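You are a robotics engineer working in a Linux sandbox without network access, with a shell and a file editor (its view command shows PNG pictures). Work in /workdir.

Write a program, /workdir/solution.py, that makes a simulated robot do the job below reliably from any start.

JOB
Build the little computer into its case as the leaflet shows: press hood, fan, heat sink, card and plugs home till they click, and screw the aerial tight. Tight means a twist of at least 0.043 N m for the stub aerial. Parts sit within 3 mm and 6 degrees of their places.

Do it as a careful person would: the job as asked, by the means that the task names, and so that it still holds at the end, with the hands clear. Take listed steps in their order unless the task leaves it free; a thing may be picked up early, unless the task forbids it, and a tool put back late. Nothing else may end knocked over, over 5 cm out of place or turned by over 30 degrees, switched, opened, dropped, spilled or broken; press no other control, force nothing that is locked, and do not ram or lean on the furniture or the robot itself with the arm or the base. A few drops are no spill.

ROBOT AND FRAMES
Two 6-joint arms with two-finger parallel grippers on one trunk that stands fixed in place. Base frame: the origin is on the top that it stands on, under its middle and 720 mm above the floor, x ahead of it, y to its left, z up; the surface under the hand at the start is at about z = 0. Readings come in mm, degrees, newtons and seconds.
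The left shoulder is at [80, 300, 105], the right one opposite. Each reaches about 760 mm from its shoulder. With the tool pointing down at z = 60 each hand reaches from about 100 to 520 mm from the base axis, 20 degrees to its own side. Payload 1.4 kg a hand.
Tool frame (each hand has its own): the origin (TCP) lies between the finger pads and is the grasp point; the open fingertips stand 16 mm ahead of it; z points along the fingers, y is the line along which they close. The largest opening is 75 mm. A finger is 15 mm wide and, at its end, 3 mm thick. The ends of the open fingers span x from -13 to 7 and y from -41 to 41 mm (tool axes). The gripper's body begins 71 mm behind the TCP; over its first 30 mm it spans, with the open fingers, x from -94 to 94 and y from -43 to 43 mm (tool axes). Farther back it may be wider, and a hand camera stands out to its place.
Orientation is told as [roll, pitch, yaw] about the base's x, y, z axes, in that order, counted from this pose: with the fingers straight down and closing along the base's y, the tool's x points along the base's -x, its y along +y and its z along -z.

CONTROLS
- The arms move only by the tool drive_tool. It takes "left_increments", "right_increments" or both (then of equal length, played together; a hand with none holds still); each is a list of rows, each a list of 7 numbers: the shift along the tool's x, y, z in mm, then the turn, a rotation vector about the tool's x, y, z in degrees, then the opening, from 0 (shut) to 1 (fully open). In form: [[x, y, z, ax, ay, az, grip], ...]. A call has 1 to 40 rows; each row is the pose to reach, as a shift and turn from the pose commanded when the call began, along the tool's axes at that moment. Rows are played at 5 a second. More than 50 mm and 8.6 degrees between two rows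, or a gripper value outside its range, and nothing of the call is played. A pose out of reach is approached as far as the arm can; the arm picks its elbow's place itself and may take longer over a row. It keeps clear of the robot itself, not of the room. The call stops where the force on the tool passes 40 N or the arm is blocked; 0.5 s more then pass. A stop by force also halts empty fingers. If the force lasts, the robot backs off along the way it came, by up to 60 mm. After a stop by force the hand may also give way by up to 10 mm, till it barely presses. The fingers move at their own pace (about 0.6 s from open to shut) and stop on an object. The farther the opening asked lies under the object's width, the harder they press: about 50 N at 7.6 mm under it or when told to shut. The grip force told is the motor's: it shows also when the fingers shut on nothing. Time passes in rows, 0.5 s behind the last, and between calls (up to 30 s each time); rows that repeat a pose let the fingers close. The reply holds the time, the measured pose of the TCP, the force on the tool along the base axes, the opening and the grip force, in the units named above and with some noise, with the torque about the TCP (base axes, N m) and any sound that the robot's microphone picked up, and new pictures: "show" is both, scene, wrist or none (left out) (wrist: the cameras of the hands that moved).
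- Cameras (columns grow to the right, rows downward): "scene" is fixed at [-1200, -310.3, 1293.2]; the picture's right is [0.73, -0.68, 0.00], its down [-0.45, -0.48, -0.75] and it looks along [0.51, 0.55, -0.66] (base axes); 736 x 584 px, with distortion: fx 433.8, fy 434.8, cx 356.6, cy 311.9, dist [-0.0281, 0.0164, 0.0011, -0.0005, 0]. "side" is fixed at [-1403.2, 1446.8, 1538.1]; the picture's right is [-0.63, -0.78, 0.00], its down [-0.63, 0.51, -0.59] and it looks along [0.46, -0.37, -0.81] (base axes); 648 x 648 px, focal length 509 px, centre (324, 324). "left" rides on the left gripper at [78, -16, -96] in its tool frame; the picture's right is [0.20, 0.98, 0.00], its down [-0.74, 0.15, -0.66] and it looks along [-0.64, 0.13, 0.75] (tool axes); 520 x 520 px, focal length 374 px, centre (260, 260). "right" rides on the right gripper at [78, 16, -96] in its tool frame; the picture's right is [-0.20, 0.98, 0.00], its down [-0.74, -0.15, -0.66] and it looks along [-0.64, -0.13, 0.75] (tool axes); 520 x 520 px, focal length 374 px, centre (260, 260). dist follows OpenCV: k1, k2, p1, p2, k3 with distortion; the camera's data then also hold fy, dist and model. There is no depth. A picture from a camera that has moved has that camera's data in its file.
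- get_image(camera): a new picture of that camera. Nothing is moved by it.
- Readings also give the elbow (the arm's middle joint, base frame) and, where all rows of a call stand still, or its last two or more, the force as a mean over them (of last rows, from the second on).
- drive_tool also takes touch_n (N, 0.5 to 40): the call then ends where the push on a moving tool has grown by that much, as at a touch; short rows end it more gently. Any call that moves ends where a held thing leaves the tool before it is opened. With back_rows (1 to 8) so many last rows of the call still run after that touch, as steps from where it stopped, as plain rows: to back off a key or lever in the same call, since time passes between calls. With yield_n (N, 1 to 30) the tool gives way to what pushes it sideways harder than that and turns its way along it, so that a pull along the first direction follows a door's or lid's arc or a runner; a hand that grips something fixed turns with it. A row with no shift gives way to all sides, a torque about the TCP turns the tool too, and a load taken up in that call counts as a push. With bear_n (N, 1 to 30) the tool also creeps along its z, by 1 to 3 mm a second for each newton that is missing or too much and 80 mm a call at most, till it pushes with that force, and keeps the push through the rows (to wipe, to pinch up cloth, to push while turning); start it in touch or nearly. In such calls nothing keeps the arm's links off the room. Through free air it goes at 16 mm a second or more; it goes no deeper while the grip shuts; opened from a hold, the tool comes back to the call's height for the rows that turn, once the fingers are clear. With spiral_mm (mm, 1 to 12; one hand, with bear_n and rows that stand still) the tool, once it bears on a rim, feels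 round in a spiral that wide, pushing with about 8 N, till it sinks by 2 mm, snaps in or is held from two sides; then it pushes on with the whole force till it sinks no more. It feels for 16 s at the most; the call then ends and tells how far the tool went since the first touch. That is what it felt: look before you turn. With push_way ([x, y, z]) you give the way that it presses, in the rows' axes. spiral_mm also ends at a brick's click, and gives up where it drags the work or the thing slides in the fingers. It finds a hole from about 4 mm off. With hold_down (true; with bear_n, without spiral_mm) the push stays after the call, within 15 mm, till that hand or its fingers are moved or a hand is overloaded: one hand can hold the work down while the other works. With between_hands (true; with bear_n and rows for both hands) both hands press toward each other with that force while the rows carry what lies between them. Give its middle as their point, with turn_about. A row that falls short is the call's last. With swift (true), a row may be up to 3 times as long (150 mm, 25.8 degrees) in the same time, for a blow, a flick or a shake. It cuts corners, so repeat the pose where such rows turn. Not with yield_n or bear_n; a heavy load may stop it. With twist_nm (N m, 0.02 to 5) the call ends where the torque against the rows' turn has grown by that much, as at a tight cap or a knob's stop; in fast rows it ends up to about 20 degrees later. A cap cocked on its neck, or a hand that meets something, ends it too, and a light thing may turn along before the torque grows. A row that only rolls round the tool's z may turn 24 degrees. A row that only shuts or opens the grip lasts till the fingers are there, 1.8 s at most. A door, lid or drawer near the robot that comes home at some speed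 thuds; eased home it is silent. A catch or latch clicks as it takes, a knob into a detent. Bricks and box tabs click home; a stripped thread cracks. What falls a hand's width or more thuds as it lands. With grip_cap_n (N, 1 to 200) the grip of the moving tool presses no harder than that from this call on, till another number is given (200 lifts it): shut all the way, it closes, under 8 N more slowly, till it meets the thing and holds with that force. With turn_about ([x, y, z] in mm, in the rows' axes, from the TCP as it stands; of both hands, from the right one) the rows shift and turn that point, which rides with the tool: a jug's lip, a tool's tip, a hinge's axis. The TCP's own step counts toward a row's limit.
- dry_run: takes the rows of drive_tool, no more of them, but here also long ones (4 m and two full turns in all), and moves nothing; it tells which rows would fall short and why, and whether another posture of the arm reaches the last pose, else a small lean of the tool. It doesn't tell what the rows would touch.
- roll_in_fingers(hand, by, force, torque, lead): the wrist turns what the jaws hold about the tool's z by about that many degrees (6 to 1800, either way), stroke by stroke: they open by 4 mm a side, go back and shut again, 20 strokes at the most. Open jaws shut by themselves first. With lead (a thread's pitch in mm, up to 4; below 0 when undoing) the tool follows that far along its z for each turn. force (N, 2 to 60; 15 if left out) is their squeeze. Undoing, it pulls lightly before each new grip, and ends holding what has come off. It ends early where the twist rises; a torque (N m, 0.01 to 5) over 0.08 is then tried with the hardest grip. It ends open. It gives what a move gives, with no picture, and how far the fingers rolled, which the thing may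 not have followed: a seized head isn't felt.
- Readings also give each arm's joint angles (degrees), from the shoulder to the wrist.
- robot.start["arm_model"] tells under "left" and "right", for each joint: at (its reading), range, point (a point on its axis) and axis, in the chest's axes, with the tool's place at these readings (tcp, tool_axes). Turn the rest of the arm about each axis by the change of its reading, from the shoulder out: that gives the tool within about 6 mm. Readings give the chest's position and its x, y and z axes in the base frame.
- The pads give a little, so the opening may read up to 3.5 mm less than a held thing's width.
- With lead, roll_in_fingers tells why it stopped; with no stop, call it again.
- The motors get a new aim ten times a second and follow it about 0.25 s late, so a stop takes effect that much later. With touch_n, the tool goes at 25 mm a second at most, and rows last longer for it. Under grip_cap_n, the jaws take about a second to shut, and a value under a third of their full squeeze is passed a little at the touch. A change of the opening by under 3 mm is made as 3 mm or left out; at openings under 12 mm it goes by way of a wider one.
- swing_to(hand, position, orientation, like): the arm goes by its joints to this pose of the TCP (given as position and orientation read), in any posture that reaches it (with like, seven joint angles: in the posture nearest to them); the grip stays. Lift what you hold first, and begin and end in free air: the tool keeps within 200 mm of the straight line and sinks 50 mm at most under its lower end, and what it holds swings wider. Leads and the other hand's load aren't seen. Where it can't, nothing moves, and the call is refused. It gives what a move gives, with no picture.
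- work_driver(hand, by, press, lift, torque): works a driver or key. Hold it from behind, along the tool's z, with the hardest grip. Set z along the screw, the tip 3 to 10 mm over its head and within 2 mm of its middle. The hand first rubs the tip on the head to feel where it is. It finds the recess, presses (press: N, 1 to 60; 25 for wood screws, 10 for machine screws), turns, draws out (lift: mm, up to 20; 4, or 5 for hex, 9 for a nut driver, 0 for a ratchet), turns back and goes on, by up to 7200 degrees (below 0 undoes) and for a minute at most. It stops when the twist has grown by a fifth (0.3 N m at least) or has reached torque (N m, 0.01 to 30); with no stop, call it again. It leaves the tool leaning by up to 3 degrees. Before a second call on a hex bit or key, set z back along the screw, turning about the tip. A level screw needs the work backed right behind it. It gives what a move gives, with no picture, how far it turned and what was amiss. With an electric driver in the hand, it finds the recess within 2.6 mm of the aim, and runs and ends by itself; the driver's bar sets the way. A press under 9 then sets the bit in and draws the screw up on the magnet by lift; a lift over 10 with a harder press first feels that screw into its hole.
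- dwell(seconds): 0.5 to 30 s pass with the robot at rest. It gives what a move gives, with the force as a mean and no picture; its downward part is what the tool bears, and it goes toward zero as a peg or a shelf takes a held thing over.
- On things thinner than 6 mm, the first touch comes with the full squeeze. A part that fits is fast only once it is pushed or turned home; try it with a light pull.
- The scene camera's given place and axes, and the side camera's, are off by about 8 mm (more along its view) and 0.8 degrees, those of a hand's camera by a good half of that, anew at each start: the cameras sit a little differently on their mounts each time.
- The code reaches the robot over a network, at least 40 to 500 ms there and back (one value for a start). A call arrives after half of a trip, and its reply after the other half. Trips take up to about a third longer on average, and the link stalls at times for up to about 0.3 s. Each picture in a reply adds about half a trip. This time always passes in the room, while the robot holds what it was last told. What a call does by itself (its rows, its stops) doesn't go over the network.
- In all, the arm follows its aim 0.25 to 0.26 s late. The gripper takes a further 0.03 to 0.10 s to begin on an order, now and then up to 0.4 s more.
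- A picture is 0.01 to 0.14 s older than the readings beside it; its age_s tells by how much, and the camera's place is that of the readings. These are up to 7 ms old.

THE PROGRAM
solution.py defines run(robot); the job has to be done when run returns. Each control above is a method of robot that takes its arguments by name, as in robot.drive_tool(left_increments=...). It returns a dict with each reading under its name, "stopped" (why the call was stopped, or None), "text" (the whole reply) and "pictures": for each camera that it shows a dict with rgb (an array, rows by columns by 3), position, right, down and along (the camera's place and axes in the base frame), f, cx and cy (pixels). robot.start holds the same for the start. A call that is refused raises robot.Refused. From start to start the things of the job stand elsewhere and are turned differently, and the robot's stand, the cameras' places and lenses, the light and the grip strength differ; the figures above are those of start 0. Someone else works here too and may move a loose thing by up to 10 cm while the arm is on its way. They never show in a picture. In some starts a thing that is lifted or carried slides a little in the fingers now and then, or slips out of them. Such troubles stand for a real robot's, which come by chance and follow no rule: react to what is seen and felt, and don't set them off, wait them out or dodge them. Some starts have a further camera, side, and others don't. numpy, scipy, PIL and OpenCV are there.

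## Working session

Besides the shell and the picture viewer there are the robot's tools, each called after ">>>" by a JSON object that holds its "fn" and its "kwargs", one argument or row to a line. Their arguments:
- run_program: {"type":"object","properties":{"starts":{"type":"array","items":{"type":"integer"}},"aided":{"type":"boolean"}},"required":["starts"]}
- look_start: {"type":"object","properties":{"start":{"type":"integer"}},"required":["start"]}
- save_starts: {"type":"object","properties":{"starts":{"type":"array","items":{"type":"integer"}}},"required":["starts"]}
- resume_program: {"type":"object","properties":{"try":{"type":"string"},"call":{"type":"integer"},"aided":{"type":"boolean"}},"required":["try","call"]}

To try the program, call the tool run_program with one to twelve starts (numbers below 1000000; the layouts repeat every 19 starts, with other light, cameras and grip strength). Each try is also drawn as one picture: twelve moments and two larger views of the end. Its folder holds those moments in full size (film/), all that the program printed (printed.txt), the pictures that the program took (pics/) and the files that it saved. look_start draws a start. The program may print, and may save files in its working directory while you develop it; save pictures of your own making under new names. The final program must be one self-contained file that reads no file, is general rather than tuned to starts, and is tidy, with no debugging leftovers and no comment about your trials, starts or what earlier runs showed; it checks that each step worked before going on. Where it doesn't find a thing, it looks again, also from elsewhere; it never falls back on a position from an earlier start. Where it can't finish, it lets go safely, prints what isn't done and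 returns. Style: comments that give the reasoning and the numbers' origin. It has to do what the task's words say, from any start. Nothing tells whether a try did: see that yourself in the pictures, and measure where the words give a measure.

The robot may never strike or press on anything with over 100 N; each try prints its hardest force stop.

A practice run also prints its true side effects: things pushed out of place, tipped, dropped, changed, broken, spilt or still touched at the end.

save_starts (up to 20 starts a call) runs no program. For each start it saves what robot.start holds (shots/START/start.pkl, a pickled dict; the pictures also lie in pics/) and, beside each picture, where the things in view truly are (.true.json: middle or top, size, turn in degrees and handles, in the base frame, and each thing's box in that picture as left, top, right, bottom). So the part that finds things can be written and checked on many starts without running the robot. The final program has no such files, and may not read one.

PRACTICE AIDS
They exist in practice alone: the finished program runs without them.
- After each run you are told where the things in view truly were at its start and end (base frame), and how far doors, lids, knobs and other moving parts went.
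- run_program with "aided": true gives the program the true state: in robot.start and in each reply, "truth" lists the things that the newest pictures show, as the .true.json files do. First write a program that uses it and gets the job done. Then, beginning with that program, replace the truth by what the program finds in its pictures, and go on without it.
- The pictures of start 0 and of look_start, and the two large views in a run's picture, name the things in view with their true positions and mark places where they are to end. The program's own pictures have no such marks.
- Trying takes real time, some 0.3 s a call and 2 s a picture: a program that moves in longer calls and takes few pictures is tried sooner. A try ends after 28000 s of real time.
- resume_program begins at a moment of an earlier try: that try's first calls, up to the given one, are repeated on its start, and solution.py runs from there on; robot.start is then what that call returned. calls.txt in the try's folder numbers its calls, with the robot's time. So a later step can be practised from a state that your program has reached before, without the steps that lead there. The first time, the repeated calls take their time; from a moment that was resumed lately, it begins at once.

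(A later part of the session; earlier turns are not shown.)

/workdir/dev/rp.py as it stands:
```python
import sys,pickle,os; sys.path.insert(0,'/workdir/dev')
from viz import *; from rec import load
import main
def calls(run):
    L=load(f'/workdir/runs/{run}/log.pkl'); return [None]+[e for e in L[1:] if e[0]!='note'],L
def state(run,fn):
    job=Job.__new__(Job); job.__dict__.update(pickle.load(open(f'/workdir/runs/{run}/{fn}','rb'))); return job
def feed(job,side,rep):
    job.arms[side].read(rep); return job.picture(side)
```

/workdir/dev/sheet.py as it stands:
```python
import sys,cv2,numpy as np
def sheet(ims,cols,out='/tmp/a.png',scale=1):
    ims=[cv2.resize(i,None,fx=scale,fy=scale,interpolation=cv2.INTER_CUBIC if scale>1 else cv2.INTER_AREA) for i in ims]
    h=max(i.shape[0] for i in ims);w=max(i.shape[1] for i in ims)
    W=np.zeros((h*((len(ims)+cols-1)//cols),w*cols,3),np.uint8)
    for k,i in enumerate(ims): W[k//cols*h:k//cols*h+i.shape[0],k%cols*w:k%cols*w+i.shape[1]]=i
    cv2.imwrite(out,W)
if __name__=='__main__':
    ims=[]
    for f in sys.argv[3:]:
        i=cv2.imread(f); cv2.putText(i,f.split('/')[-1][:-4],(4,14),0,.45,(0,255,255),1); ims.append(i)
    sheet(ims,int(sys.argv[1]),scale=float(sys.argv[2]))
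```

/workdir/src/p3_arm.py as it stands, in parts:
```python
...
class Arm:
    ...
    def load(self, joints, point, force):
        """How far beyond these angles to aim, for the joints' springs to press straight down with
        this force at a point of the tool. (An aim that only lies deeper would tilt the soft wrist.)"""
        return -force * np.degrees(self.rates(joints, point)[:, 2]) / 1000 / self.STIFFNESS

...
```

```bash
cd /workdir/runs; for s in 84 89 92; do echo == $s; grep -v '^   see\|^   sight' 025_start$s/verbose.txt | awk '/PLAN receiver/{p=1} p' | grep -v 'miss\|hover' | cut -c1-170 | (head -32; echo ...; tail -22); done
```

```text
== 84
PLAN receiver right 18 0 board 7.4
  down [-0.07 -0.31 -0.46 -0.13 -0.11  0.11] [ 0.02 -0.36  0.21 -0.15 -0.05  0.12] [0.3, -1.3, 1.9]
  lifted 17.0 [ 0.13 -0.07 -0.39 -0.08 -0.9  -0.02] [-0.06 -0.57  0.52 -0.27 -0.13 -0.06]
STATE 453 rece_picked t 650.2 cpu 55.5
  offset receiver [ 0.41  3.74 53.57  1.58 -1.15 -0.49] [] [ 0.65 -0.05 -0.38  0.18  0.14  0.13] [-0.5, -0.5, 1.1] 655.8
  offset receiver [ 1.77 -0.01 28.99  0.28 -0.26 -0.26] [] [-0.13 -0.19  0.02 -0.03  0.27  0.09] [1.0, 0.3, 1.9] 659.3
  offset receiver [ 0.38  0.72 15.95  1.1  -0.21  0.12] [] [ 0.   -0.29  0.34 -0.21  0.04 -0.13] [0.2, -0.6, 1.7] 662.7
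  offset receiver [ 0.11 -0.06  3.87 -0.21 -0.44 -0.17] [] [ 0.   -0.29  0.34 -0.21  0.04 -0.13] [0.5, -0.5, 1.1] 665.7
  DIPPED receiver [0. 0.] [ 0.1 -0.1  3.9 -0.2 -0.4 -0.2]
   [468 drive_tool t=671.2] None ['heard: snap']
  press 20 [-1.4, -2.5, 21.7] [ 0.   0.4  0.  -0.3  0.2  0.1]
  relaxed [0.4, -1.9, 2.4]
  offset receiver [ 0.04  0.21  0.67 -0.13 -0.56 -0.17] [] [ 0.   -0.29  0.34 -0.21  0.04 -0.13] [0.4, -1.9, 2.4] 673.1
  offset receiver [-0.11 -0.1   0.5   0.16 -0.49 -0.02] [] [-0.1   0.42  0.09 -0.07 -0.05 -0.09] [0.1, -1.6, -2.5] 677.8
STATE 473 rece_done t 677.8 cpu 57.2
SWAY 0.7
PLAN stick right 18 10 board 6.4
   WIDE stick
  down [-0.05 -0.65 -0.23 -0.01 -0.   -0.09] [-0.05  0.03 -0.07  0.11 -0.11 -0.05] [0.8, 0.2, 2.9]
  lifted 17.0 [-0.65 -0.24 -0.01 -0.28  0.03 -0.07] [-0.05 -0.16  0.36 -0.21 -0.09 -0.05]
STATE 493 stic_picked t 701.2 cpu 58.8
  offset stick [ 4.64  1.27 44.15 -0.06 -0.82 -1.06] [] [ 0.15 -0.12  0.07  0.17  0.1   0.24] [0.8, 4.7, 2.3] 706.3
  offset stick [ 0.59  0.2  29.62  0.33  0.03  0.21] [] [-0.09 -0.27  0.06 -0.05  0.01 -0.18] [1.9, -0.2, 2.0] 709.6
  offset stick [ 1.41  1.09 15.78  0.64 -0.14 -0.07] [] [-0.14  0.22 -0.2   0.14  0.04 -0.12] [0.0, 0.2, 2.4] 713.1
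  offset stick [ 1.    1.71 16.69  0.82 -0.23 -0.13] [] [-0.05  0.07 -0.32  0.17  0.11  0.03] [0.7, -0.5, 1.7] 716.5
  offset stick [-0.74  1.19 16.14  0.7   0.11  0.12] [] [-0.02  0.12 -0.28  0.23 -0.21 -0.1 ] [1.7, 0.1, 1.7] 720.0
  offset stick [-0.08  0.8  16.08  0.79 -0.31  0.03] [] [ 0.14 -0.1   0.07  0.01  0.17  0.08] [0.1, -1.0, 2.3] 723.4
  offset stick [ 0.17  0.99  8.54 -0.25 -0.39 -0.21] [] [ 0.14 -0.1   0.07  0.01  0.17  0.08] [0.2, -2.9, 4.1] 726.4
  DIPPED stick [0. 0.] [ 0.2  1.   8.5 -0.3 -0.4 -0.2]
RETRY stick
  offset stick [-0.05 -0.27 15.83 -0.63 -0.27 -0.19] [] [-0.09 -0.03  0.36 -0.2  -0.18 -0.1 ] [-1.2, -4.2, -2.7] 729.0
  offset stick [-0.11  0.3  15.    0.62 -0.31 -0.16] [] [ 0.16  0.02  0.17 -0.01  0.3   0.29] [0.7, 1.8, 1.7] 732.4
...
  offset stick [-0.83 -2.07 14.67 -0.92 -0.47  0.08] [] [ 0.04 -0.11  0.32 -0.27 -0.09  0.11] [0.6, 1.4, 1.5] 1043.5
  offset stick [-1.73  1.14 10.96  1.98  0.28  0.05] [] [ 0.04 -0.11  0.32 -0.27 -0.09  0.11] [-0.2, 5.0, 5.3] 1046.6
  DIPPED stick [-1. -1.] [-1.7  1.1 11.   2.   0.3  0.1]
RETRY stick
  offset stick [-1.53  2.39 13.71  2.78  0.6   0.12] [] [ 0.01  0.63  0.05 -0.29  0.19  0.02] [0.3, 0.8, -2.8] 1049.0
  offset stick [ 0.04 -0.96 15.12 -0.86 -0.44  0.03] [] [-0.05  0.22 -0.05 -0.06 -0.1   0.04] [0.3, 1.2, 1.8] 1052.5
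  offset stick [-0.53 -0.25 16.19 -0.55 -0.71  0.09] [] [ 0.29  0.04 -0.28  0.21  0.43  0.33] [0.6, 1.3, 1.1] 1056.0
  offset stick [-0.19  0.42  8.02  0.17 -0.34  0.38] [] [ 0.29  0.04 -0.28  0.21  0.43  0.33] [-1.5, 2.9, 4.8] 1059.1
  DIPPED stick [ 1. -1.] [-0.2  0.4  8.   0.2 -0.3  0.4]
RETRY stick
  offset stick [-0.74  1.21 18.05  0.09 -0.42  0.4 ] [] [ 0.01 -0.36  0.3  -0.3   0.07  0.08] [-0.6, 1.2, -2.4] 1061.7
  offset stick [ 1.85 -2.13 15.48 -0.78 -0.52 -0.02] [] [-0.03  0.09 -0.04  0.02 -0.07 -0.04] [2.2, 0.9, 2.0] 1065.2
  offset stick [ 0.9  -1.03  7.81 -0.36  0.16  0.31] [] [-0.03  0.09 -0.04  0.02 -0.07 -0.04] [-0.7, 3.7, 4.6] 1068.2
  DIPPED stick [-1.  1.] [ 0.9 -1.   7.8 -0.4  0.2  0.3]
   [788 drive_tool t=1074.0] None ['heard: snap']
  press 20 [0.0, -1.7, 18.0] [-0.   1.   0.7  0.1 -0.1  0.1]
  relaxed [0.6, -1.7, 2.5]
  offset stick [ 0.48 -0.28  0.05 -0.36  0.03  0.61] [] [-0.03  0.09 -0.04  0.02 -0.07 -0.04] [0.6, -1.7, 2.5] 1076.2
  offset stick [ 0.75 -0.84  0.55 -0.79 -0.14  1.49] [] [-0.14 -0.29  0.22 -0.24 -0.03 -0.15] [-0.6, -0.7, -2.4] 1080.8
STATE 793 stic_done t 1080.8 cpu 91.8
Done: all parts are in, and the aerial is tight.
END 800 1090.7 91.831405155
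== 89
PLAN receiver right 18 10 board 4.8
  down [-0.29 -0.28  0.82  0.    0.22  0.37] [-0.14  0.04  0.03 -0.03  0.1   0.02] [0.8, 0.4, 1.0]
  lifted 16.8 [0.3  0.1  1.17 0.26 1.06 0.92] [-0.07 -0.11  0.17  0.    0.07  0.02]
STATE 547 rece_picked t 827.9 cpu 62.4
  offset receiver [ 2.65  3.37 51.77  0.18 -1.6   0.09] [] [-0.26 -0.83  0.89 -0.17 -0.36 -0.37] [-0.8, 1.5, 1.9] 837.0
  offset receiver [-0.77 -3.24 28.82 -0.21 -0.1  -0.33] [] [-0.15 -0.09 -0.03 -0.1   0.13 -0.09] [1.5, -0.3, 2.3] 840.8
  offset receiver [-0.24 -0.59 28.32  0.27 -0.3  -0.08] [] [-0.19 -0.28  0.27 -0.23 -0.37 -0.16] [0.7, 0.7, 1.9] 844.6
  offset receiver [ 0.79  0.6  15.48 -0.16 -0.29  0.11] [] [ 0.1   0.27 -0.42  0.47  0.09 -0.02] [1.5, -0.4, 2.5] 848.4
  offset receiver [-0.61  0.59  6.38 -0.37  1.06 -0.41] [] [ 0.1   0.27 -0.42  0.47  0.09 -0.02] [0.7, 0.6, 1.4] 851.6
  DIPPED receiver [0. 0.] [-0.6  0.6  6.4 -0.4  1.1 -0.4]
   [565 drive_tool t=857.6] None ['heard: snap']
  press 20 [-0.8, -0.9, 19.7] [ 0.2  1.2 -0.9  1.4 -0.5 -0. ]
  relaxed [-0.9, -1.4, 0.1]
  offset receiver [-0.65  0.1   0.19 -0.86  1.84  0.41] [] [ 0.1   0.27 -0.42  0.47  0.09 -0.02] [-0.9, -1.4, 0.1] 860.0
  offset receiver [-0.46 -0.1   0.24 -0.95  0.49  0.67] ['board'] [-0.09  0.01 -0.19  0.33  0.05 -0.06] [-1.5, -4.6, -2.7] 864.8
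STATE 570 rece_done t 864.8 cpu 64.5
SWAY 0.7
PLAN stick left 18 20 board 3.8
  down [-0.34 -2.82 -0.37  0.4   0.12  0.1 ] [-0.03  0.19 -0.38 -0.02  0.06  0.31] [0.0, 0.4, 2.1]
  down [-0.2  -1.91  0.82  0.35  0.34  0.36] [-0.24 -0.05 -0.16 -0.14 -0.39 -0.21] [0.7, -2.4, 2.6]
  lifted 17.0 [-1.79  0.24  0.96  0.63 -0.11 -1.02] [-0.07  0.49 -0.33  0.24 -0.09 -0.06]
STATE 592 stic_picked t 896.4 cpu 66.5
  offset stick [-1.13  3.84 47.26  0.61  0.15  0.4 ] [] [-0.41  0.12 -0.36  0.12 -0.05 -0.54] [1.0, -2.1, 1.9] 901.0
  offset stick [ 1.13  0.63 26.25 -0.44 -0.06  0.12] [] [-0.13  0.66 -0.24 -0.14 -0.43 -0.06] [0.8, 0.5, 1.4] 904.8
  offset stick [ 0.72  0.78 14.72  0.77 -0.69 -0.01] [] [ 0.03  0.02  0.17 -0.1   0.02 -0.04] [-0.3, -0.3, 2.0] 908.6
  offset stick [0.66 3.27 8.63 2.28 0.09 0.08] [] [ 0.03  0.02  0.17 -0.1   0.02 -0.04] [-1.6, 2.5, 4.0] 911.8
  DIPPED stick [0. 0.] [0.7 3.3 8.6 2.3 0.1 0.1]
RETRY stick
  offset stick [ 1.13  3.89 17.45  2.1   0.08  0.03] [] [-0.26 -0.03 -0.05 -0.12 -0.1  -0.15] [-1.2, 1.9, -3.1] 914.7
  offset stick [-0.62  2.55 16.82  0.81 -0.66  0.19] [] [-0.35  0.08 -0.28  0.25 -0.06 -0.22] [0.2, 0.6, 1.8] 918.5
  offset stick [ 0.65  0.82 15.69  0.79 -0.66  0.14] [] [ 0.07  0.03 -0.05  0.1   0.12  0.14] [0.3, 0.0, 2.4] 922.5
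  offset stick [ 0.54  1.22 11.64  0.82 -0.19  0.18] [] [ 0.07  0.03 -0.05  0.1   0.12  0.14] [-1.9, 2.2, 8.1] 925.8
...
== 92
PLAN receiver right 18 35 board -8.4
  down [-2.02  1.21 -2.11 -0.6  -0.47  0.19] [ 0.52 -0.83 -0.17  0.29  0.46  0.36] [3.3, 0.9, 2.2]
  lifted 17.1 [ 0.51 -1.61 -2.88 -0.03 -1.21 -0.42] [ 0.38 -1.41  0.9   0.09  0.06  0.26]
STATE 599 rece_picked t 694.5 cpu 107.0
  offset receiver [ 1.32 -2.22 51.92  1.28  0.55 -0.49] [] [-0.09 -1.14  1.41 -0.4   0.16 -0.23] [-0.6, 0.2, 2.0] 698.5
  offset receiver [ 2.68  0.29 29.03  0.26 -0.07 -0.22] [] [-0.01 -0.42  0.33 -0.23  0.13 -0.18] [1.1, -1.1, 1.8] 701.1
  offset receiver [ 0.19  0.16 27.44 -0.35 -0.11 -0.34] [] [ 0.02  0.49 -0.54  0.57  0.16  0.39] [1.2, -0.2, 1.9] 703.7
  offset receiver [-1.15  0.43 16.03  0.53  0.73  0.19] [] [-0.15 -0.17  0.05 -0.04 -0.38 -0.19] [0.4, -0.3, 1.2] 706.2
  offset receiver [-1.92  3.49 12.21  1.63  0.24 -0.3 ] [] [-0.15 -0.17  0.05 -0.04 -0.38 -0.19] [-1.6, -4.4, 4.6] 708.7
  DIPPED receiver [0. 0.] [-1.9  3.5 12.2  1.6  0.2 -0.3]
RETRY receiver
   WIDE receiver
  offset receiver [-3.11  3.22 18.   -0.05  0.16 -0.34] [] [ 0.08  0.27 -0.26 -0.29  0.19  0.03] [0.6, -2.3, -1.9] 710.5
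  offset receiver [-2.08  2.45 15.75  0.81  0.19 -0.  ] [] [ 0.25  0.49 -0.49  0.04  0.47  0.12] [0.2, -0.8, 2.9] 713.1
  offset receiver [-0.61  0.25 14.73  0.64  0.62  0.11] [] [-0.07 -0.2   0.46 -0.45 -0.29 -0.08] [0.5, -0.4, 2.4] 715.7
  offset receiver [ 0.33  1.3   5.07  0.84 -0.43 -0.63] [] [-0.07 -0.2   0.46 -0.45 -0.29 -0.08] [0.3, -1.2, 1.0] 718.2
  DIPPED receiver [0. 0.] [ 0.3  1.3  5.1  0.8 -0.4 -0.6]
   [627 drive_tool t=722.6] None ['heard: snap']
  press 20 [-0.2, -0.4, 19.9] [ 0.2  0.8  0.5  0.7 -0.3  0. ]
  relaxed [-0.6, 0.9, 2.6]
  offset receiver [ 0.2   1.89  1.57  1.21 -0.62 -0.39] [] [-0.07 -0.2   0.46 -0.45 -0.29 -0.08] [-0.6, 0.9, 2.6] 724.2
  offset receiver [ 0.11  1.96  1.51  2.54 -0.25  0.05] [] [-0.07 -0.14  0.15 -0.14  0.01 -0.05] [-0.9, 0.6, -3.7] 727.7
STATE 632 rece_done t 727.7 cpu 111.3
SWAY 0.7
PLAN stick left 18 10 board 5.6
  down [ 2.65  2.1  -4.57 -0.43  0.02 -0.57] [-0.09  0.11 -1.49  0.87 -0.04 -0.07] [0.1, -4.6, 1.5]
  down [ 1.89  1.77 -2.   -0.21  0.11 -0.61] [ 0.03  0.06 -1.12  0.55  0.06  0.06] [1.2, -2.3, 2.7]
  lifted 17.0 [-0.03 -1.56 -2.43  0.11  0.59 -1.31] [ 0.   -0.03  0.38 -0.09 -0.05 -0.06]
STATE 654 stic_picked t 750.6 cpu 113.7
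  offset stick [ 2.95 -5.92 53.54  0.17 -0.73 -1.73] [] [ 0.13 -0.28 -0.07  0.2   0.17 -0.01] [-1.1, -0.5, 1.8] 754.5
  offset stick [ 0.94  3.18 29.86 -0.07 -0.35  0.18] ['board'] [-0.25 -0.17 -0.23 -0.08 -0.2  -0.31] [0.5, -0.2, 2.3] 757.0
  offset stick [ 0.37  0.88 26.44 -0.12  0.28 -0.11] ['board'] [-0.14  0.4  -0.26  0.06 -0.04 -0.25] [-0.8, 0.2, 2.3] 759.5
...
  offset stick [-0.49 -0.64 17.19  0.88  0.63  0.03] [] [ 0.01 -0.72  0.69 -0.27 -0.13 -0.  ] [0.6, 0.0, 2.8] 1794.0
   WIDE stick
  offset stick [-0.14  3.41 16.05  2.94  0.46 -0.18] ['board'] [-0.13 -0.16  0.14 -0.16 -0.01 -0.04] [0.1, -1.7, 2.3] 1796.4
  offset stick [-1.93  0.35 16.52  0.54  0.4   0.12] ['board'] [ 0.17  0.13 -0.37  0.34 -0.17  0.  ] [1.0, 0.3, 1.4] 1798.9
  offset stick [-0.62  0.78 15.83  0.66  0.41 -0.09] ['board'] [-0.05 -0.04 -0.05 -0.03 -0.03  0.14] [0.6, 0.4, 1.2] 1801.5
  offset stick [-0.17  0.09 10.49  0.02 -0.11 -0.31] [] [-0.05 -0.04 -0.05 -0.03 -0.03  0.14] [-2.4, -3.1, 4.8] 1803.9
  DIPPED stick [0. 0.] [-0.2  0.1 10.5  0.  -0.1 -0.3]
RETRY stick
  offset stick [ 0.63 -1.7  16.87 -0.23 -0.26 -0.3 ] [] [-0.05 -0.16  0.31  0.15  0.06 -0.05] [-2.9, -3.5, -3.0] 1805.8
  offset stick [ 1.55  1.16 16.47  0.87  0.16  0.16] ['board'] [-0.03 -0.27  0.18 -0.11  0.24 -0.22] [0.1, -1.5, 2.2] 1808.3
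  offset stick [-0.04  1.56 14.14  0.51  0.36 -0.01] ['board'] [-0.16  0.31 -0.08 -0.06 -0.08 -0.11] [-0.7, -0.3, 1.9] 1810.8
  offset stick [-0.53  0.23 14.63  0.41  0.3  -0.11] ['board'] [ 0.02  0.21  0.03  0.1  -0.08  0.13] [0.2, -1.3, 0.6] 1813.4
  offset stick [ 0.1   1.31  8.    0.27 -0.17 -0.21] ['board'] [ 0.02  0.21  0.03  0.1  -0.08  0.13] [-2.9, -3.3, 1.8] 1815.7
  DIPPED stick [0. 0.] [ 0.1  1.3  8.   0.3 -0.2 -0.2]
   [1823 drive_tool t=1820.2] None ['heard: snap']
  press 20 [0.1, -0.7, 19.3] [-0.1  0.8  0.5 -0.7  0.2 -0.1]
  relaxed [0.0, -0.1, 1.6]
  offset stick [ 0.1   1.3  -0.39  0.57 -0.32 -0.63] ['board'] [ 0.02  0.21  0.03  0.1  -0.08  0.13] [0.0, -0.1, 1.6] 1821.6
  offset stick [ 0.23  1.72  0.07  1.21 -0.5  -0.28] ['board'] [-0.02  0.07 -0.39  0.78 -0.02 -0.12] [-1.9, -2.7, -3.0] 1825.1
STATE 1828 stic_done t 1825.1 cpu 229.1
Done: all parts are in, and the aerial is tight.
END 1835 1832.1 229.124672075
```

```bash
cd /workdir; python - <<'E'
import json,glob
f=sorted(glob.glob('shots/*/pics/*scene*.true.json'))[0]
d=json.load(open(f))
d=d if isinstance(d,list) else d.get('things',d)
for t in d: print({k:v for k,v in t.items() if k!='box'})
E
```

```text
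{'name': 'case base', 'centre': [347.0, 18.0, 12.0], 'size': [150.0, 100.0, 23.0], 'yaw': -91.0, 'tilt': 0, 'foot_top_z': [0.0, 23.0]}
{'name': 'computer board', 'centre': [77.0, 140.0, 9.0], 'size': [88.0, 56.0, 17.0], 'yaw': 129.0, 'tilt': 0, 'foot_top_z': [0.0, 17.0]}
{'name': 'heat sink', 'centre': [415.0, 247.0, 9.0], 'size': [22.0, 22.0, 18.0], 'yaw': -121.0, 'tilt': 0, 'foot_top_z': [0.0, 18.0]}
{'name': 'servo card', 'centre': [214.0, 29.0, 13.0], 'size': [33.0, 8.0, 25.0], 'yaw': 20.0, 'tilt': 0, 'foot_top_z': [0.0, 25.0]}
{'name': 'case hood', 'centre': [297.0, 203.0, 22.0], 'size': [118.0, 59.0, 44.0], 'yaw': 93.0, 'tilt': 0, 'foot_top_z': [0.0, 44.0]}
{'name': 'cooling fan', 'centre': [159.0, -54.0, 8.0], 'size': [34.0, 34.0, 15.0], 'yaw': -70.0, 'tilt': 0, 'foot_top_z': [0.0, 15.0]}
{'name': 'stub aerial', 'centre': [311.0, -218.0, 58.0], 'size': [12.0, 12.0, 92.0], 'yaw': -99.0, 'tilt': 0, 'foot_top_z': [12.0, 104.0]}
{'name': 'trackball receiver', 'centre': [272.0, -209.0, 37.0], 'size': [18.0, 8.0, 49.0], 'yaw': -99.0, 'tilt': 0, 'foot_top_z': [12.0, 61.0]}
{'name': 'memory stick', 'centre': [281.0, -154.0, 41.0], 'size': [18.0, 8.0, 57.0], 'yaw': -99.0, 'tilt': 0, 'foot_top_z': [12.0, 69.0]}
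{'name': 'wrist rest', 'centre': [307.0, 430.0, 12.0], 'size': [120.0, 38.0, 24.0], 'yaw': 0.0, 'tilt': 0, 'foot_top_z': [0.0, 24.0]}
{'name': 'plug holder', 'centre': [296.0, -185.0, 11.0], 'size': [110.0, 80.0, 22.0], 'yaw': -99.0, 'tilt': 0, 'foot_top_z': [0.0, 22.0]}
{'name': 'small dish', 'centre': [232.0, 345.0, 11.0], 'size': [66.0, 66.0, 22.0], 'yaw': -90.0, 'tilt': 0, 'foot_top_z': [0.0, 22.0]}
{'name': 'trackball ball', 'centre': [221.0, -330.0, 25.0], 'size': [40.0, 40.0, 40.0], 'yaw': 10.0, 'tilt': 0, 'foot_top_z': [5.0, 45.0]}
{'name': 'small dish', 'centre': [221.0, -330.0, 11.0], 'size': [66.0, 66.0, 22.0], 'yaw': -92.0, 'tilt': 0, 'foot_top_z': [0.0, 22.0]}
{'name': 'leaflet', 'centre': [533.0, -109.0, 118.0], 'size': [420.0, 235.0, 236.0], 'yaw': -90.0, 'tilt': 0, 'foot_top_z': [0.0, 236.0]}
{'name': 'key cap', 'centre': [347.0, 520.0, 8.0], 'size': [26.0, 26.0, 15.0], 'yaw': -90.0, 'tilt': 0, 'foot_top_z': [0.0, 15.0]}
```

```bash
cd /workdir/runs; grep -l 'left the tool' */verbose.txt */printed.txt 2>/dev/null; for s in 83 91; do echo == $s; grep -v '^   see' 025_start$s/verbose.txt | awk '/PLAN heat/{p=1} p' | grep -v 'miss\|hover' | cut -c1-200 | head -40; ls 025_start$s | head -30; done
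```

```text
025_start83/verbose.txt
025_start91/verbose.txt
025_start83/printed.txt
025_start91/printed.txt
== 83
PLAN heat sink left 22 0 board 6.3
  down [ 1.35  0.47  0.01 -0.08  0.11 -0.48] [ 0.   -0.03 -0.01  0.05  0.24  0.  ] [-0.8, -0.1, 2.0]
  lifted 21.3 [ 0.1  -1.49 -0.03 -0.05 -0.13 -0.09] [-0.11  0.73  0.62 -0.21  0.18 -0.02]
STATE 113 heat_picked t 125.7 cpu 20.9
   [116 drive_tool t=128.3] stopped in row 7 (left hand): the held thing left the tool; the commanded pose is now the measured one ['stopped in row 7 (left hand): the held thing left the tool; the com
Trouble with the heat sink: the left arm was stopped: stopped in row 7 (left hand): the held thing left the tool; the commanded pose is now the measured one.
   sight holder 0.75 0.76 [335. -78.  -3.]
   sight heat sink 0.66 0.20 [ 304. -100.    0.]
   sight card 0.84 0.38 [154. -59.  -0.]
   sight base 0.65 0.53 [264.  89.  -1.]
   sight holder 0.83 0.63 [336. -78.  -2.]
   sight heat sink 0.73 0.22 [415. 156.   0.]
   sight card 0.75 0.53 [157. -59.   0.]
   sight base 0.89 0.55 [262.  89.   2.]
   sight holder 0.70 0.74 [336. -78.   0.]
   sight heat sink 0.67 0.30 [422. 160.   0.]
   sight card 0.80 0.48 [158. -55.   0.]
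   sight hood 0.67 0.17 [365. 219.  -0.]
   sight base 0.58 0.16 [258. 165.   0.]
   sight holder 0.47 0.02 [352. 538.  -0.]
   sight heat sink 0.53 0.33 [341. 471.  -0.]
   sight card 0.51 0.01 [274. 294.   0.]
   sight hood 0.97 0.82 [322. 232.   3.]
   sight base 0.69 0.70 [262.  90.   2.]
   sight holder 0.54 0.23 [287. 514.   0.]
   sight heat sink 0.54 0.12 [344. 468.  -0.]
   sight card 0.76 0.00 [287. 236. 357.]
   sight hood 0.97 0.81 [322. 231.   2.]
   sight holder 0.89 0.65 [333. -77.  -3.]
   sight heat sink 0.67 0.30 [423. 161.  -0.]
   sight card 0.65 0.00 [267. 206. 390.]
   sight hood 0.96 0.82 [323. 231.   3.]
   sight base 0.53 0.26 [314.  97.  -1.]
   sight holder 0.92 0.53 [336. -77.  -1.]
   sight heat sink 0.86 0.29 [421. 161.  -0.]
   sight card 0.56 0.21 [360. 262.  -0.]
   sight hood 0.87 0.72 [322. 231.   1.]
   sight base 0.78 0.68 [260.  89.  -2.]
   sight holder 0.49 0.28 [367. -27.  -0.]
   sight heat sink 0.47 0.13 [315. -24.   0.]
calls.txt
film
film.png
log.pkl
ov
pics
printed.txt
solution.py
state_049_surveyed.pkl
state_072_boar_picked.pkl
state_090_boar_done.pkl
state_113_heat_picked.pkl
verbose.txt
== 91
PLAN heat sink right 22 0 board 6.3
  down [ 1.23 -0.58  1.08 -0.11  0.13  0.17] [-0.04  0.27 -0.02  0.   -0.06 -0.06] [-0.5, -0.3, 2.0]
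  lifted 21.6 [ 1.33 -0.38  2.12 -0.59 -0.17  0.08] [ 0.    0.34  0.22 -0.18 -0.03 -0.11]
STATE 126 heat_picked t 175.6 cpu 24.7
   [129 drive_tool t=180.1] stopped in row 10 (right hand): the held thing left the tool; the commanded pose is now the measured one ['stopped in row 10 (right hand): the held thing left the tool; the
Trouble with the heat sink: the right arm was stopped: stopped in row 10 (right hand): the held thing left the tool; the commanded pose is now the measured one.
   sight base 0.79 0.75 [ 332. -271.    2.]
   sight heat sink 0.79 0.20 [ 216. -209.    0.]
   sight card 0.62 0.00 [ 95.  61. 381.]
   sight hood 0.83 0.71 [352. -37.   0.]
   sight fan 0.96 0.78 [ 207. -207.   -1.]
   sight card 0.59 0.33 [322.  14.   0.]
   sight hood 0.95 0.72 [353. -36.  -1.]
   sight heat sink 0.56 0.26 [265. 170.  -0.]
   sight card 0.69 0.00 [248. 157. 380.]
   sight hood 0.77 0.27 [334.  10.   2.]
   sight base 0.51 0.04 [256. 304.  -1.]
   sight holder 0.51 0.09 [363. 296.   1.]
   sight heat sink 0.54 0.14 [361. 183.   1.]
   sight card 0.77 0.30 [219. 271.  -0.]
   sight hood 0.50 0.07 [435. 287.   3.]
   sight base 0.50 0.07 [293. 339.   0.]
   sight holder 0.55 0.04 [380. 299.  -0.]
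   sight heat sink 0.56 0.16 [356. 331.  -1.]
   sight card 0.70 0.31 [218. 253.  -0.]
   sight hood 0.49 0.07 [412. 297.  -2.]
   sight holder 0.53 0.04 [385. 300.   0.]
   sight heat sink 0.60 0.14 [304. 338.  -1.]
   sight card 0.77 0.34 [223. 316.  -0.]
   sight hood 0.89 0.67 [351. -37.   1.]
   sight base 0.47 0.21 [266. 258.   2.]
   sight holder 0.56 0.09 [344. 290.  -0.]
   sight heat sink 0.55 0.15 [301. 343.  -0.]
   sight card 0.78 0.30 [221. 329.  -0.]
   sight hood 0.85 0.59 [351. -34.   0.]
   sight holder 0.48 0.09 [265. 242.  -0.]
   sight heat sink 0.57 0.18 [260. 180.   2.]
   sight card 0.78 0.27 [230. 293.   0.]
   sight hood 0.66 0.15 [332.  10.  -0.]
   sight base 0.49 0.00 [ 214. -143.   -0.]
calls.txt
film
film.png
log.pkl
ov
pics
printed.txt
solution.py
state_058_surveyed.pkl
state_081_boar_picked.pkl
state_106_boar_done.pkl
state_126_heat_picked.pkl
verbose.txt
```

```bash
cd /workdir; cat > dev/_t.py <<'E'
from rp import *
for s in (83,91):
    C,L=calls(f'025_start{s}')
    print(s,len(C))
    n0={83:113,91:126}[s]
    for i in range(n0-2,n0+12):
        e=C[i]; r=e[2] if isinstance(e[2],dict) else {}
        if e[0]=='dry_run': continue
        t=[x for x in r.get('truth') or [] if x['name']=='heat sink']
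        print(i,e[0],r.get('time_s'),r.get('left_position'),r.get('right_position'),r.get('left_opening'),r.get('right_opening'),[l for l in r.get('text','').split('\n') if 'heard' in l],t and {k:v for k,v in t[0].items() if k in('centre','tilt','yaw','foot_top_z')})
E
cd dev; python _t.py; cat rec.py
```

```text
83 582
111 drive_tool 123.5 [410.4, 92.7, 19.9] [261.4, -353.3, 162.4] 21.3 32.4 [] {'centre': [409.0, 99.0, 9.0], 'yaw': 110.0, 'tilt': 1, 'foot_top_z': [0.0, 18.0]}
113 drive_tool 125.7 [408.4, 95.7, 37.5] [261.1, -353.2, 162.5] 21.3 32.4 [] {'centre': [406.0, 101.0, 26.0], 'yaw': 110.0, 'tilt': 1, 'foot_top_z': [16.0, 35.0]}
116 drive_tool 128.3 [399.3, 98.4, 114.5] [261.2, -353.2, 162.3] 0.0 32.4 [] {'centre': [436.0, 163.0, 9.0], 'yaw': -155.0, 'tilt': 180, 'foot_top_z': [0.0, 18.0]}
117 swing_to 129.1 [400.1, 98.9, 113.3] [261.2, -353.2, 162.3] 0.0 32.4 [] {'centre': [436.0, 163.0, 9.0], 'yaw': -155.0, 'tilt': 180, 'foot_top_z': [0.0, 18.0]}
118 drive_tool 130.3 [399.9, 98.9, 113.4] [261.2, -353.2, 162.3] 0.0 32.4 [] {'centre': [436.0, 163.0, 9.0], 'yaw': -155.0, 'tilt': 180, 'foot_top_z': [0.0, 18.0]}
120 drive_tool 131.6 [399.3, 99.4, 124.5] [261.2, -353.2, 162.3] 0.0 32.4 [] {'centre': [436.0, 163.0, 9.0], 'yaw': -155.0, 'tilt': 180, 'foot_top_z': [0.0, 18.0]}
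121 swing_to 132.4 [399.5, 99.2, 126.7] [261.2, -353.3, 162.3] 0.0 32.4 [] {'centre': [436.0, 163.0, 9.0], 'yaw': -155.0, 'tilt': 180, 'foot_top_z': [0.0, 18.0]}
124 drive_tool 136.6 [125.0, 40.6, 271.1] [261.5, -353.0, 162.5] 0.0 32.4 [] {'centre': [436.0, 163.0, 9.0], 'yaw': -155.0, 'tilt': 180, 'foot_top_z': [0.0, 18.0]}
91 484
124 drive_tool 172.9 [257.5, 353.0, 163.7] [342.3, -385.6, 16.6] 0.0 21.6 [] {'centre': [345.0, -384.0, 9.0], 'yaw': 60.0, 'tilt': 0, 'foot_top_z': [0.0, 18.0]}
126 drive_tool 175.6 [257.5, 353.0, 163.7] [342.0, -385.5, 39.2] 0.0 21.6 [] {'centre': [345.0, -384.0, 31.0], 'yaw': 60.0, 'tilt': 0, 'foot_top_z': [22.0, 40.0]}
129 drive_tool 180.1 [257.4, 353.1, 163.7] [338.2, -249.4, 95.8] 0.0 0.0 [] {'centre': [434.0, -296.0, 9.0], 'yaw': -81.0, 'tilt': 180, 'foot_top_z': [0.0, 18.0]}
130 swing_to 181.3 [256.7, 352.3, 162.6] [338.3, -249.4, 95.8] 0.0 0.0 [] {'centre': [434.0, -296.0, 9.0], 'yaw': -81.0, 'tilt': 180, 'foot_top_z': [0.0, 18.0]}
131 swing_to 182.3 [256.7, 352.3, 162.6] [338.3, -249.6, 95.7] 0.0 0.0 [] {'centre': [434.0, -296.0, 9.0], 'yaw': -81.0, 'tilt': 180, 'foot_top_z': [0.0, 18.0]}
132 drive_tool 183.7 [256.6, 352.2, 162.5] [338.3, -249.6, 95.8] 0.0 0.0 [] {'centre': [434.0, -296.0, 9.0], 'yaw': -81.0, 'tilt': 180, 'foot_top_z': [0.0, 18.0]}
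134 drive_tool 185.6 [256.5, 352.2, 162.4] [340.1, -250.0, 131.4] 0.0 0.0 [] {'centre': [434.0, -296.0, 9.0], 'yaw': -81.0, 'tilt': 180, 'foot_top_z': [0.0, 18.0]}
137 drive_tool 189.9 [256.3, 352.0, 162.1] [264.4, -351.1, 165.5] 0.0 0.0 [] {'centre': [434.0, -296.0, 9.0], 'yaw': -81.0, 'tilt': 180, 'foot_top_z': [0.0, 18.0]}
"""Development recorder: wraps the robot, keeps every call and reply."""
import pickle,os,time
class Rec:
    def __init__(s,robot,name='log.pkl'):
        s._r=robot; s.start=robot.start; s.Refused=robot.Refused
        s.f=open(name,'wb'); s.put('start',{},robot.start); s.n=0
    def put(s,*a): pickle.dump(a,s.f); s.f.flush()
    def note(s,tag,**kw): s.put('note',dict(tag=tag),kw)
    def __getattr__(s,n):
        fn=getattr(s._r,n)
        def call(**kw):
            r=fn(**kw); s.n+=1; s.put(n,kw,r); return r
        return call
def load(p):
    out=[]
    with open(p,'rb') as f:
        while True:
            try: out.append(pickle.load(f))
            except Exception: break
    return out
```

```bash
cd /workdir/runs; ls | sed 's/_start.*//' | sort | uniq -c | tr '\n' ' '; echo; for d in 01[0-9]_* 02*_*; do f=$d/verbose.txt; [ -f $f ] || f=$d/printed.txt; echo $d $(grep -c 'lifted' $f) $(grep -ci 'WIDE' $f); done | awk '{printf "%s:%s/%s ",$1,$2,$3}'; echo; cat 025_start83/printed.txt | head; cat ../dev/build.py; cat ../solution.py
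```

```text
      1 002       1 003       1 004       1 005       1 006       2 007       6 008       1 009       4 010       4 011       1 012       1 013       1 014       6 015       1 016       1 017       1 018       8 019       1 020       6 021       2 022       2 023       2 024      12 025 
010_start0:0/0 010_start15:1/0 010_start2:2/0 010_start4:4/0 011_start0:6/3 011_start15:6/1 011_start2:6/0 011_start4:6/1 012_start2:0/0 013_start2:0/0 014_start2:0/0 015_start19:6/0 015_start21:5/0 015_start23:8/7 015_start24:2/0 015_start28:5/3 015_start30:8/7 016_start21:0/0 017_start21:0/0 018_start19:0/0 019_start41:0/0 019_start43:0/0 019_start46:0/0 019_start47:0/0 019_start49:0/0 019_start51:0/0 019_start52:0/0 019_start53:0/0 020_start50:0/0 021_start57:6/0 021_start60:1/0 021_start62:8/0 021_start69:0/0 021_start70:5/0 021_start73:7/1 022_start0:0/0 022_start1:0/0 023_start0:0/0 023_start1:0/0 024_start0:0/0 024_start1:0/0 025_start76:10/1 025_start77:11/4 025_start79:14/5 025_start82:9/4 025_start83:2/0 025_start84:9/4 025_start85:11/6 025_start87:13/17 025_start88:3/0 025_start89:10/2 025_start91:2/0 025_start92:14/16 
plans r7.5 l6.3 | retry | wide | Trouble with the heat sink: the left arm was stopped: stopped in row 7 (left hand): the held thing left the tool; the commanded pose is now the measur Trouble with the heat sink: the heat sink is nowhere to be seen. Trouble with the heat sink: the heat sink is nowhere to be seen. Trouble with the heat sink: the heat sink is nowhere to be seen. Trouble with the heat sink: the heat sink is nowhere to be seen. Trouble with the heat sink: the heat sink is nowhere to be seen. Giving up: the heat sink has failed six times. Not done: the heat sink is not in its place; the card is not in its place; the hood is not in its place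; the fan is not in its place; the aerial is no
"""python build.py [dev|final]"""
import glob,sys
src=''.join(open(f).read() for f in sorted(glob.glob('/workdir/src/p*.py')))
open('/workdir/dev/main.py','w').write(src)
mode=sys.argv[1] if len(sys.argv)>1 else ''
if mode=='final':
    open('/workdir/solution.py','w').write(''.join(l for l in src.splitlines(True) if not l.rstrip().endswith('#D')))
if mode=='dev':
    open('/workdir/solution.py','w').write("import sys; sys.path.insert(0,'/workdir/dev')\nfrom hooks import dev_run as run\n")
import sys; sys.path.insert(0,'/workdir/dev')
from hooks import dev_run as run
```

```bash
cd /workdir/runs; grep -v '^   see\|^   sight' 025_start88/verbose.txt | awk '/PLAN card/{p=1} p' | cut -c1-170 | head -70; ls 025_start88 025_start88/pics | head -40; cat ../dev/viz.py | head -40
```

```text
PLAN card right 33 20 table 1.4
  hover [ -3.72  -2.31 -56.79  -0.72  -4.69  -1.78] [-0.23 -0.23  0.22  0.07 -0.02 -0.55]
  hover [ 2.79 -2.57  0.69  0.54  0.8   0.09] [-0.23  0.31  0.09  0.47  0.46 -0.29]
  hover [ 0.55  0.62 -0.75 -0.09  0.12 -0.  ] [ 0.06 -0.04 -0.09  0.2  -0.14 -0.02]
  down [ 6.99  1.64 -2.45 -0.43  1.35 -0.14] [ 0.45 -0.4  -0.08  1.6  -1.15  0.09] [-0.1, -0.1, 4.8]
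  down [ 6.2   2.02 -3.22 -0.58  1.48  0.23] [ 0.09 -0.19 -0.31  1.73 -0.98  0.04] [-2.2, 2.2, 5.1]
  down [ 6.2   2.12 -3.1  -0.56  1.38  0.13] [ 0.08 -0.06 -0.33  1.7  -1.11 -0.  ] [1.8, 0.4, 4.6]
  hover [ 2.51  2.76 -4.25 -0.64  0.17  0.04] [ 0.24 -0.44  0.28 -0.94  0.11  0.31]
  hover [-0.11 -0.58  0.6   0.28 -0.2   0.13] [ 0.11 -0.09  0.19 -0.17  0.21  0.24]
  down [ 7.17  3.87 -3.65 -1.31  1.85 -0.12] [ 0.19 -0.11 -0.48  1.78 -2.03 -0.11] [0.5, -0.5, 6.4]
  down [ 6.84  4.38 -3.52 -1.49  1.71 -0.14] [-0.04 -0.09 -0.38  1.7  -1.94 -0.1 ] [2.2, -0.1, 5.6]
  down [ 7.08  4.4  -3.72 -1.57  1.74 -0.03] [-0.1  -0.08 -0.36  1.77 -2.09 -0.  ] [1.7, -0.2, 6.0]
  hover [ 2.64  4.86 -4.47 -1.55  0.38 -0.1 ] [ 0.33 -0.44  0.08 -0.93  0.22  0.42]
  hover [-0.19 -1.2   0.56  0.31 -0.07 -0.03] [-0.03  0.03  0.12 -0.12  0.22 -0.05]
  down [ 9.39  3.29 -4.06 -0.96  2.33 -0.31] [ 0.44 -0.1  -0.54  2.35 -1.87 -0.11] [-0.8, -1.6, 8.6]
  down [ 8.96  3.65 -4.06 -1.3   2.23 -0.03] [ 0.14 -0.12 -0.41  2.27 -1.92  0.03] [2.4, 0.3, 7.3]
  down [ 9.06  3.36 -4.09 -1.32  2.11 -0.13] [-0.06 -0.17 -0.31  2.3  -1.99 -0.13] [2.4, 0.7, 6.4]
  hover [ 4.16  1.81 -5.86 -1.23  0.88 -0.33] [-0.28 -0.36 -0.35 -0.27  0.42 -0.27]
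  hover [-2.3  -0.84  0.81 -0.02 -0.02  0.03] [-0.43  0.53 -0.01 -0.44  0.03 -0.37]
  down [10.11  2.31 -5.34 -1.05  2.72 -0.13] [-0.05 -0.04 -0.76  2.89 -1.87 -0.48] [-0.3, -1.7, 8.8]
  down [ 9.91  2.41 -4.82 -0.93  2.08  0.07] [ 0.27 -0.61 -0.39  2.67 -1.6   0.08] [2.7, -1.0, 7.1]
  down [10.13  2.46 -4.83 -0.66  2.06 -0.18] [ 0.34 -0.61 -0.42  2.74 -1.52  0.02] [-3.3, -2.1, 8.8]
  hover [ 6.53  3.44 -5.37 -0.67  0.79 -0.37] [ 0.35 -0.59 -0.29 -0.3   0.22  0.34]
Trouble with the card: the fingers do not get round the card.
SWAY 0.7
PLAN card right 33 28 table -5.1
  hover [ -5.75  -2.21 -62.51  -2.51 -10.77  -1.47] [-0.34  0.26  0.17 -0.15 -0.09 -0.36]
  hover [ 1.25 -0.55 -1.35  0.1   0.69  0.13] [-0.13  0.34 -0.33  0.8   0.09 -0.21]
  down [ 14.75   1.86 -11.55  -0.8    3.61   0.07] [-0.1  -0.46 -1.81  5.22 -1.74 -0.51] [2.6, -6.8, 15.6]
  hover [ 8.96  4.81 -0.61 -1.13  2.43  0.01] [ 0.39 -0.06 -0.45 -0.71 -0.19  0.48]
  hover [ 0.68  1.05 -0.87 -0.03  0.09 -0.09] [ 0.3  -0.02 -0.2   0.32 -0.22  0.1 ]
  down [ 14.56   0.74 -10.91  -0.67   3.36   0.06] [-0.26 -0.68 -1.54  5.08 -1.58 -0.59] [4.5, -4.4, 13.9]
  hover [10.5   0.75  0.41 -0.59  2.5   0.02] [ 0.04 -0.18  0.   -0.61  0.24  0.19]
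  hover [ 0.79 -0.28 -0.63  0.06 -0.02  0.07] [ 0.04 -0.21 -0.02  0.25 -0.03  0.08]
  down [ 14.61   1.87 -10.79  -0.91   3.3    0.09] [-0.14 -0.73 -1.47  4.94 -1.74 -0.48] [2.3, -5.0, 16.1]
  hover [ 9.53  1.61  1.03 -1.02  2.31  0.05] [-0.21 -0.12  0.12 -0.89  0.3  -0.  ]
  hover [ 1.2  -2.39 -0.19 -0.01  0.22 -0.1 ] [-0.54 -0.2   0.17  0.32  0.17 -0.62]
  down [ 15.11   1.02 -10.95  -0.61   3.53  -0.04] [-0.1  -0.55 -1.58  5.13 -1.66 -0.59] [2.3, -5.7, 16.4]
  hover [10.26  3.15  2.88 -0.86  2.53 -0.05] [ 0.4  -0.06  0.38 -1.34 -0.21  0.54]
  hover [ 1.24  2.07 -0.58 -0.07  0.38  0.07] [ 0.48  0.17 -0.2   0.4  -0.38  0.41]
  down [ 15.05   2.27 -10.78  -0.82   3.61   0.17] [-0.01 -0.48 -1.63  5.04 -1.73 -0.33] [2.8, -3.5, 16.7]
Trouble with the card: the fingers do not get round the card.
SWAY 0.7
PLAN card right 33 35 table -11.1
  hover [ -7.41  -1.91 -72.61  -4.23 -17.2   -1.48] [-0.53  0.88 -0.8   0.23 -0.05 -0.71]
  hover [ 9.59 -1.5  -1.65  0.16  2.03 -0.29] [ 0.05 -0.29  0.24  2.2  -0.22 -0.65]
  hover [ 8.27 -0.85 -3.38  0.28  1.7   0.06] [ 0.11 -0.31 -0.31  2.31 -0.15 -0.16]
  hover [ 6.53 -0.89 -3.46 -0.29  0.94  0.05] [-0.3  -0.76 -0.15  1.8  -0.29 -0.36]
  hover [ 6.09 -0.63 -3.7  -0.36  0.96 -0.24] [-0.26 -0.62 -0.28  1.8  -0.41 -0.61]
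  hover [ 6.84 -0.53 -3.16 -0.41  1.32 -0.07] [-0.3  -0.46 -0.19  1.85 -0.49 -0.52]
  hover [ 6.99  0.08 -3.01 -0.56  1.34 -0.12] [-0.23 -0.47 -0.14  1.83 -0.72 -0.53]
  hover [ 5.83  0.96 -3.86 -0.63  1.08 -0.18] [-0.13 -0.43 -0.43  1.77 -0.76 -0.45]
  hover [ 6.45  0.88 -3.27 -0.71  1.2  -0.09] [-0.18 -0.47 -0.24  1.74 -0.85 -0.41]
  hover [ 7.13  1.13 -2.81 -0.7   1.13 -0.  ] [-0.06 -0.68 -0.04  1.67 -0.88 -0.22]
Trouble with the card: the fingers do not get round the card.
SWAY 0.7
PLAN card right 33 20 table -15.5
  hover [ -2.66  -1.83 -55.22  -0.4   -4.22  -1.5 ] [ 0.09  0.12  0.76 -0.08 -0.   -0.01]
  hover [-0.82 -2.1   1.65  0.11  0.17  0.05] [-0.59  0.36  0.29 -0.38  0.33 -0.55]
  hover [-0.55  0.85 -1.23 -0.03 -0.06  0.13] [ 0.11  0.1  -0.33  0.17 -0.07  0.25]
  down [11.1  -0.67 -5.22  0.03  2.37 -0.44] [ 0.27 -0.52 -0.51  3.24 -1.   -0.45] [-1.5, -1.8, 7.3]
  down [11.15 -0.66 -5.01  0.06  2.41 -0.35] [-0.   -0.47 -0.46  3.21 -0.85 -0.33] [-0.5, -2.0, 8.2]
  down [11.24 -0.59 -5.   -0.    2.46 -0.27] [-0.08 -0.46 -0.45  3.21 -0.9  -0.3 ] [-2.1, -0.9, 9.7]
  hover [ 7.53  1.34 -5.98 -0.15  1.19 -0.48] [ 0.42 -0.6  -0.52 -0.1   0.1   0.41]
  hover [-0.88 -0.28 -1.83 -0.02 -0.05 -0.17] [-0.18  0.13 -0.41  0.38 -0.02 -0.36]
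  down [11.85 -0.94 -4.97  0.4   2.6  -0.47] [ 0.57 -0.36 -0.59  3.27 -1.08 -0.23] [0.0, -1.4, 10.1]
  down [11.94 -0.9  -5.15  0.04  2.77 -0.12] [ 0.1  -0.33 -0.48  3.46 -0.83 -0.07] [-0.5, 1.2, 8.5]
  down [12.06 -0.79 -5.09  0.08  2.77 -0.16] [ 0.08 -0.32 -0.46  3.46 -0.91 -0.24] [-0.1, -0.2, 9.0]
  hover [ 8.75 -0.17 -2.28 -0.05  1.6  -0.22] [ 0.19 -0.63  0.36 -0.73  0.08  0.27]
  hover [ 0.52 -0.32 -0.21  0.19  0.32  0.07] [ 0.05  0.27 -0.09  0.27 -0.03  0.07]
025_start88:
calls.txt
film
film.png
log.pkl
ov
pics
printed.txt
solution.py
state_049_surveyed.pkl
state_176_boar_picked.pkl
state_215_boar_picked.pkl
state_231_boar_done.pkl
state_254_heat_picked.pkl
state_278_heat_done.pkl
verbose.txt

025_start88/pics:
000_left.json
000_left.png
000_right.json
000_right.png
000_scene.json
000_scene.png
000_side.json
000_side.png
007_left.json
007_left.png
011_left.json
011_left.png
014_left.json
014_left.png
018_left.json
018_left.png
021_left.json
021_left.png
025_left.json
025_left.png
029_left.json
029_left.png
import sys; sys.path.insert(0,'/workdir/dev')
from main import *
from sheet import sheet
np.set_printoptions(precision=2,suppress=True,linewidth=190)
COLS=[(0,255,255),(255,0,255),(0,255,0),(0,0,255),(255,255,0),(255,128,0),(255,255,255)]*3
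def draw(pic,items,scale=2,pad=14,box=None,gain=1.5,text='',size=None):
    """items: (shape, at, others)"""
    uvs=[pic.lines(s,at,pic.visible(s,at,o))[1] for s,at,o in items]
    al=np.concatenate(uvs+[np.zeros((0,2))])
    if box is None and len(al):
        lo=np.maximum(al.min(0).astype(int)-pad,0); hi=np.minimum(al.max(0).astype(int)+pad,520)
    else:
        box=box or (0,0,520,520); lo,hi=np.array(box[:2]),np.array(box[2:])
    if size: scale=min(size/max(hi-lo),6)
    im=pic.rgb[lo[1]:hi[1],lo[0]:hi[0],::-1]
    im=cv2.resize((255*(im/255.)**(1/gain)).astype(np.uint8),None,fx=scale,fy=scale,interpolation=cv2.INTER_CUBIC)
    for uv,col in zip(uvs,COLS):
        for u,v in np.round((uv-lo+.5)*scale-.5).astype(int):
            if u>=0 and v>=0: im[v:v+1+(scale>3),u:u+1+(scale>3)]=col
    im=np.ascontiguousarray(im[::-1,::-1])
    for i,t in enumerate(text.split('\n')):
        cv2.putText(im,t,(3,14+15*i),0,.45,(0,0,0),3); cv2.putText(im,t,(3,14+15*i),0,.45,(255,255,255),1)
    return im
```

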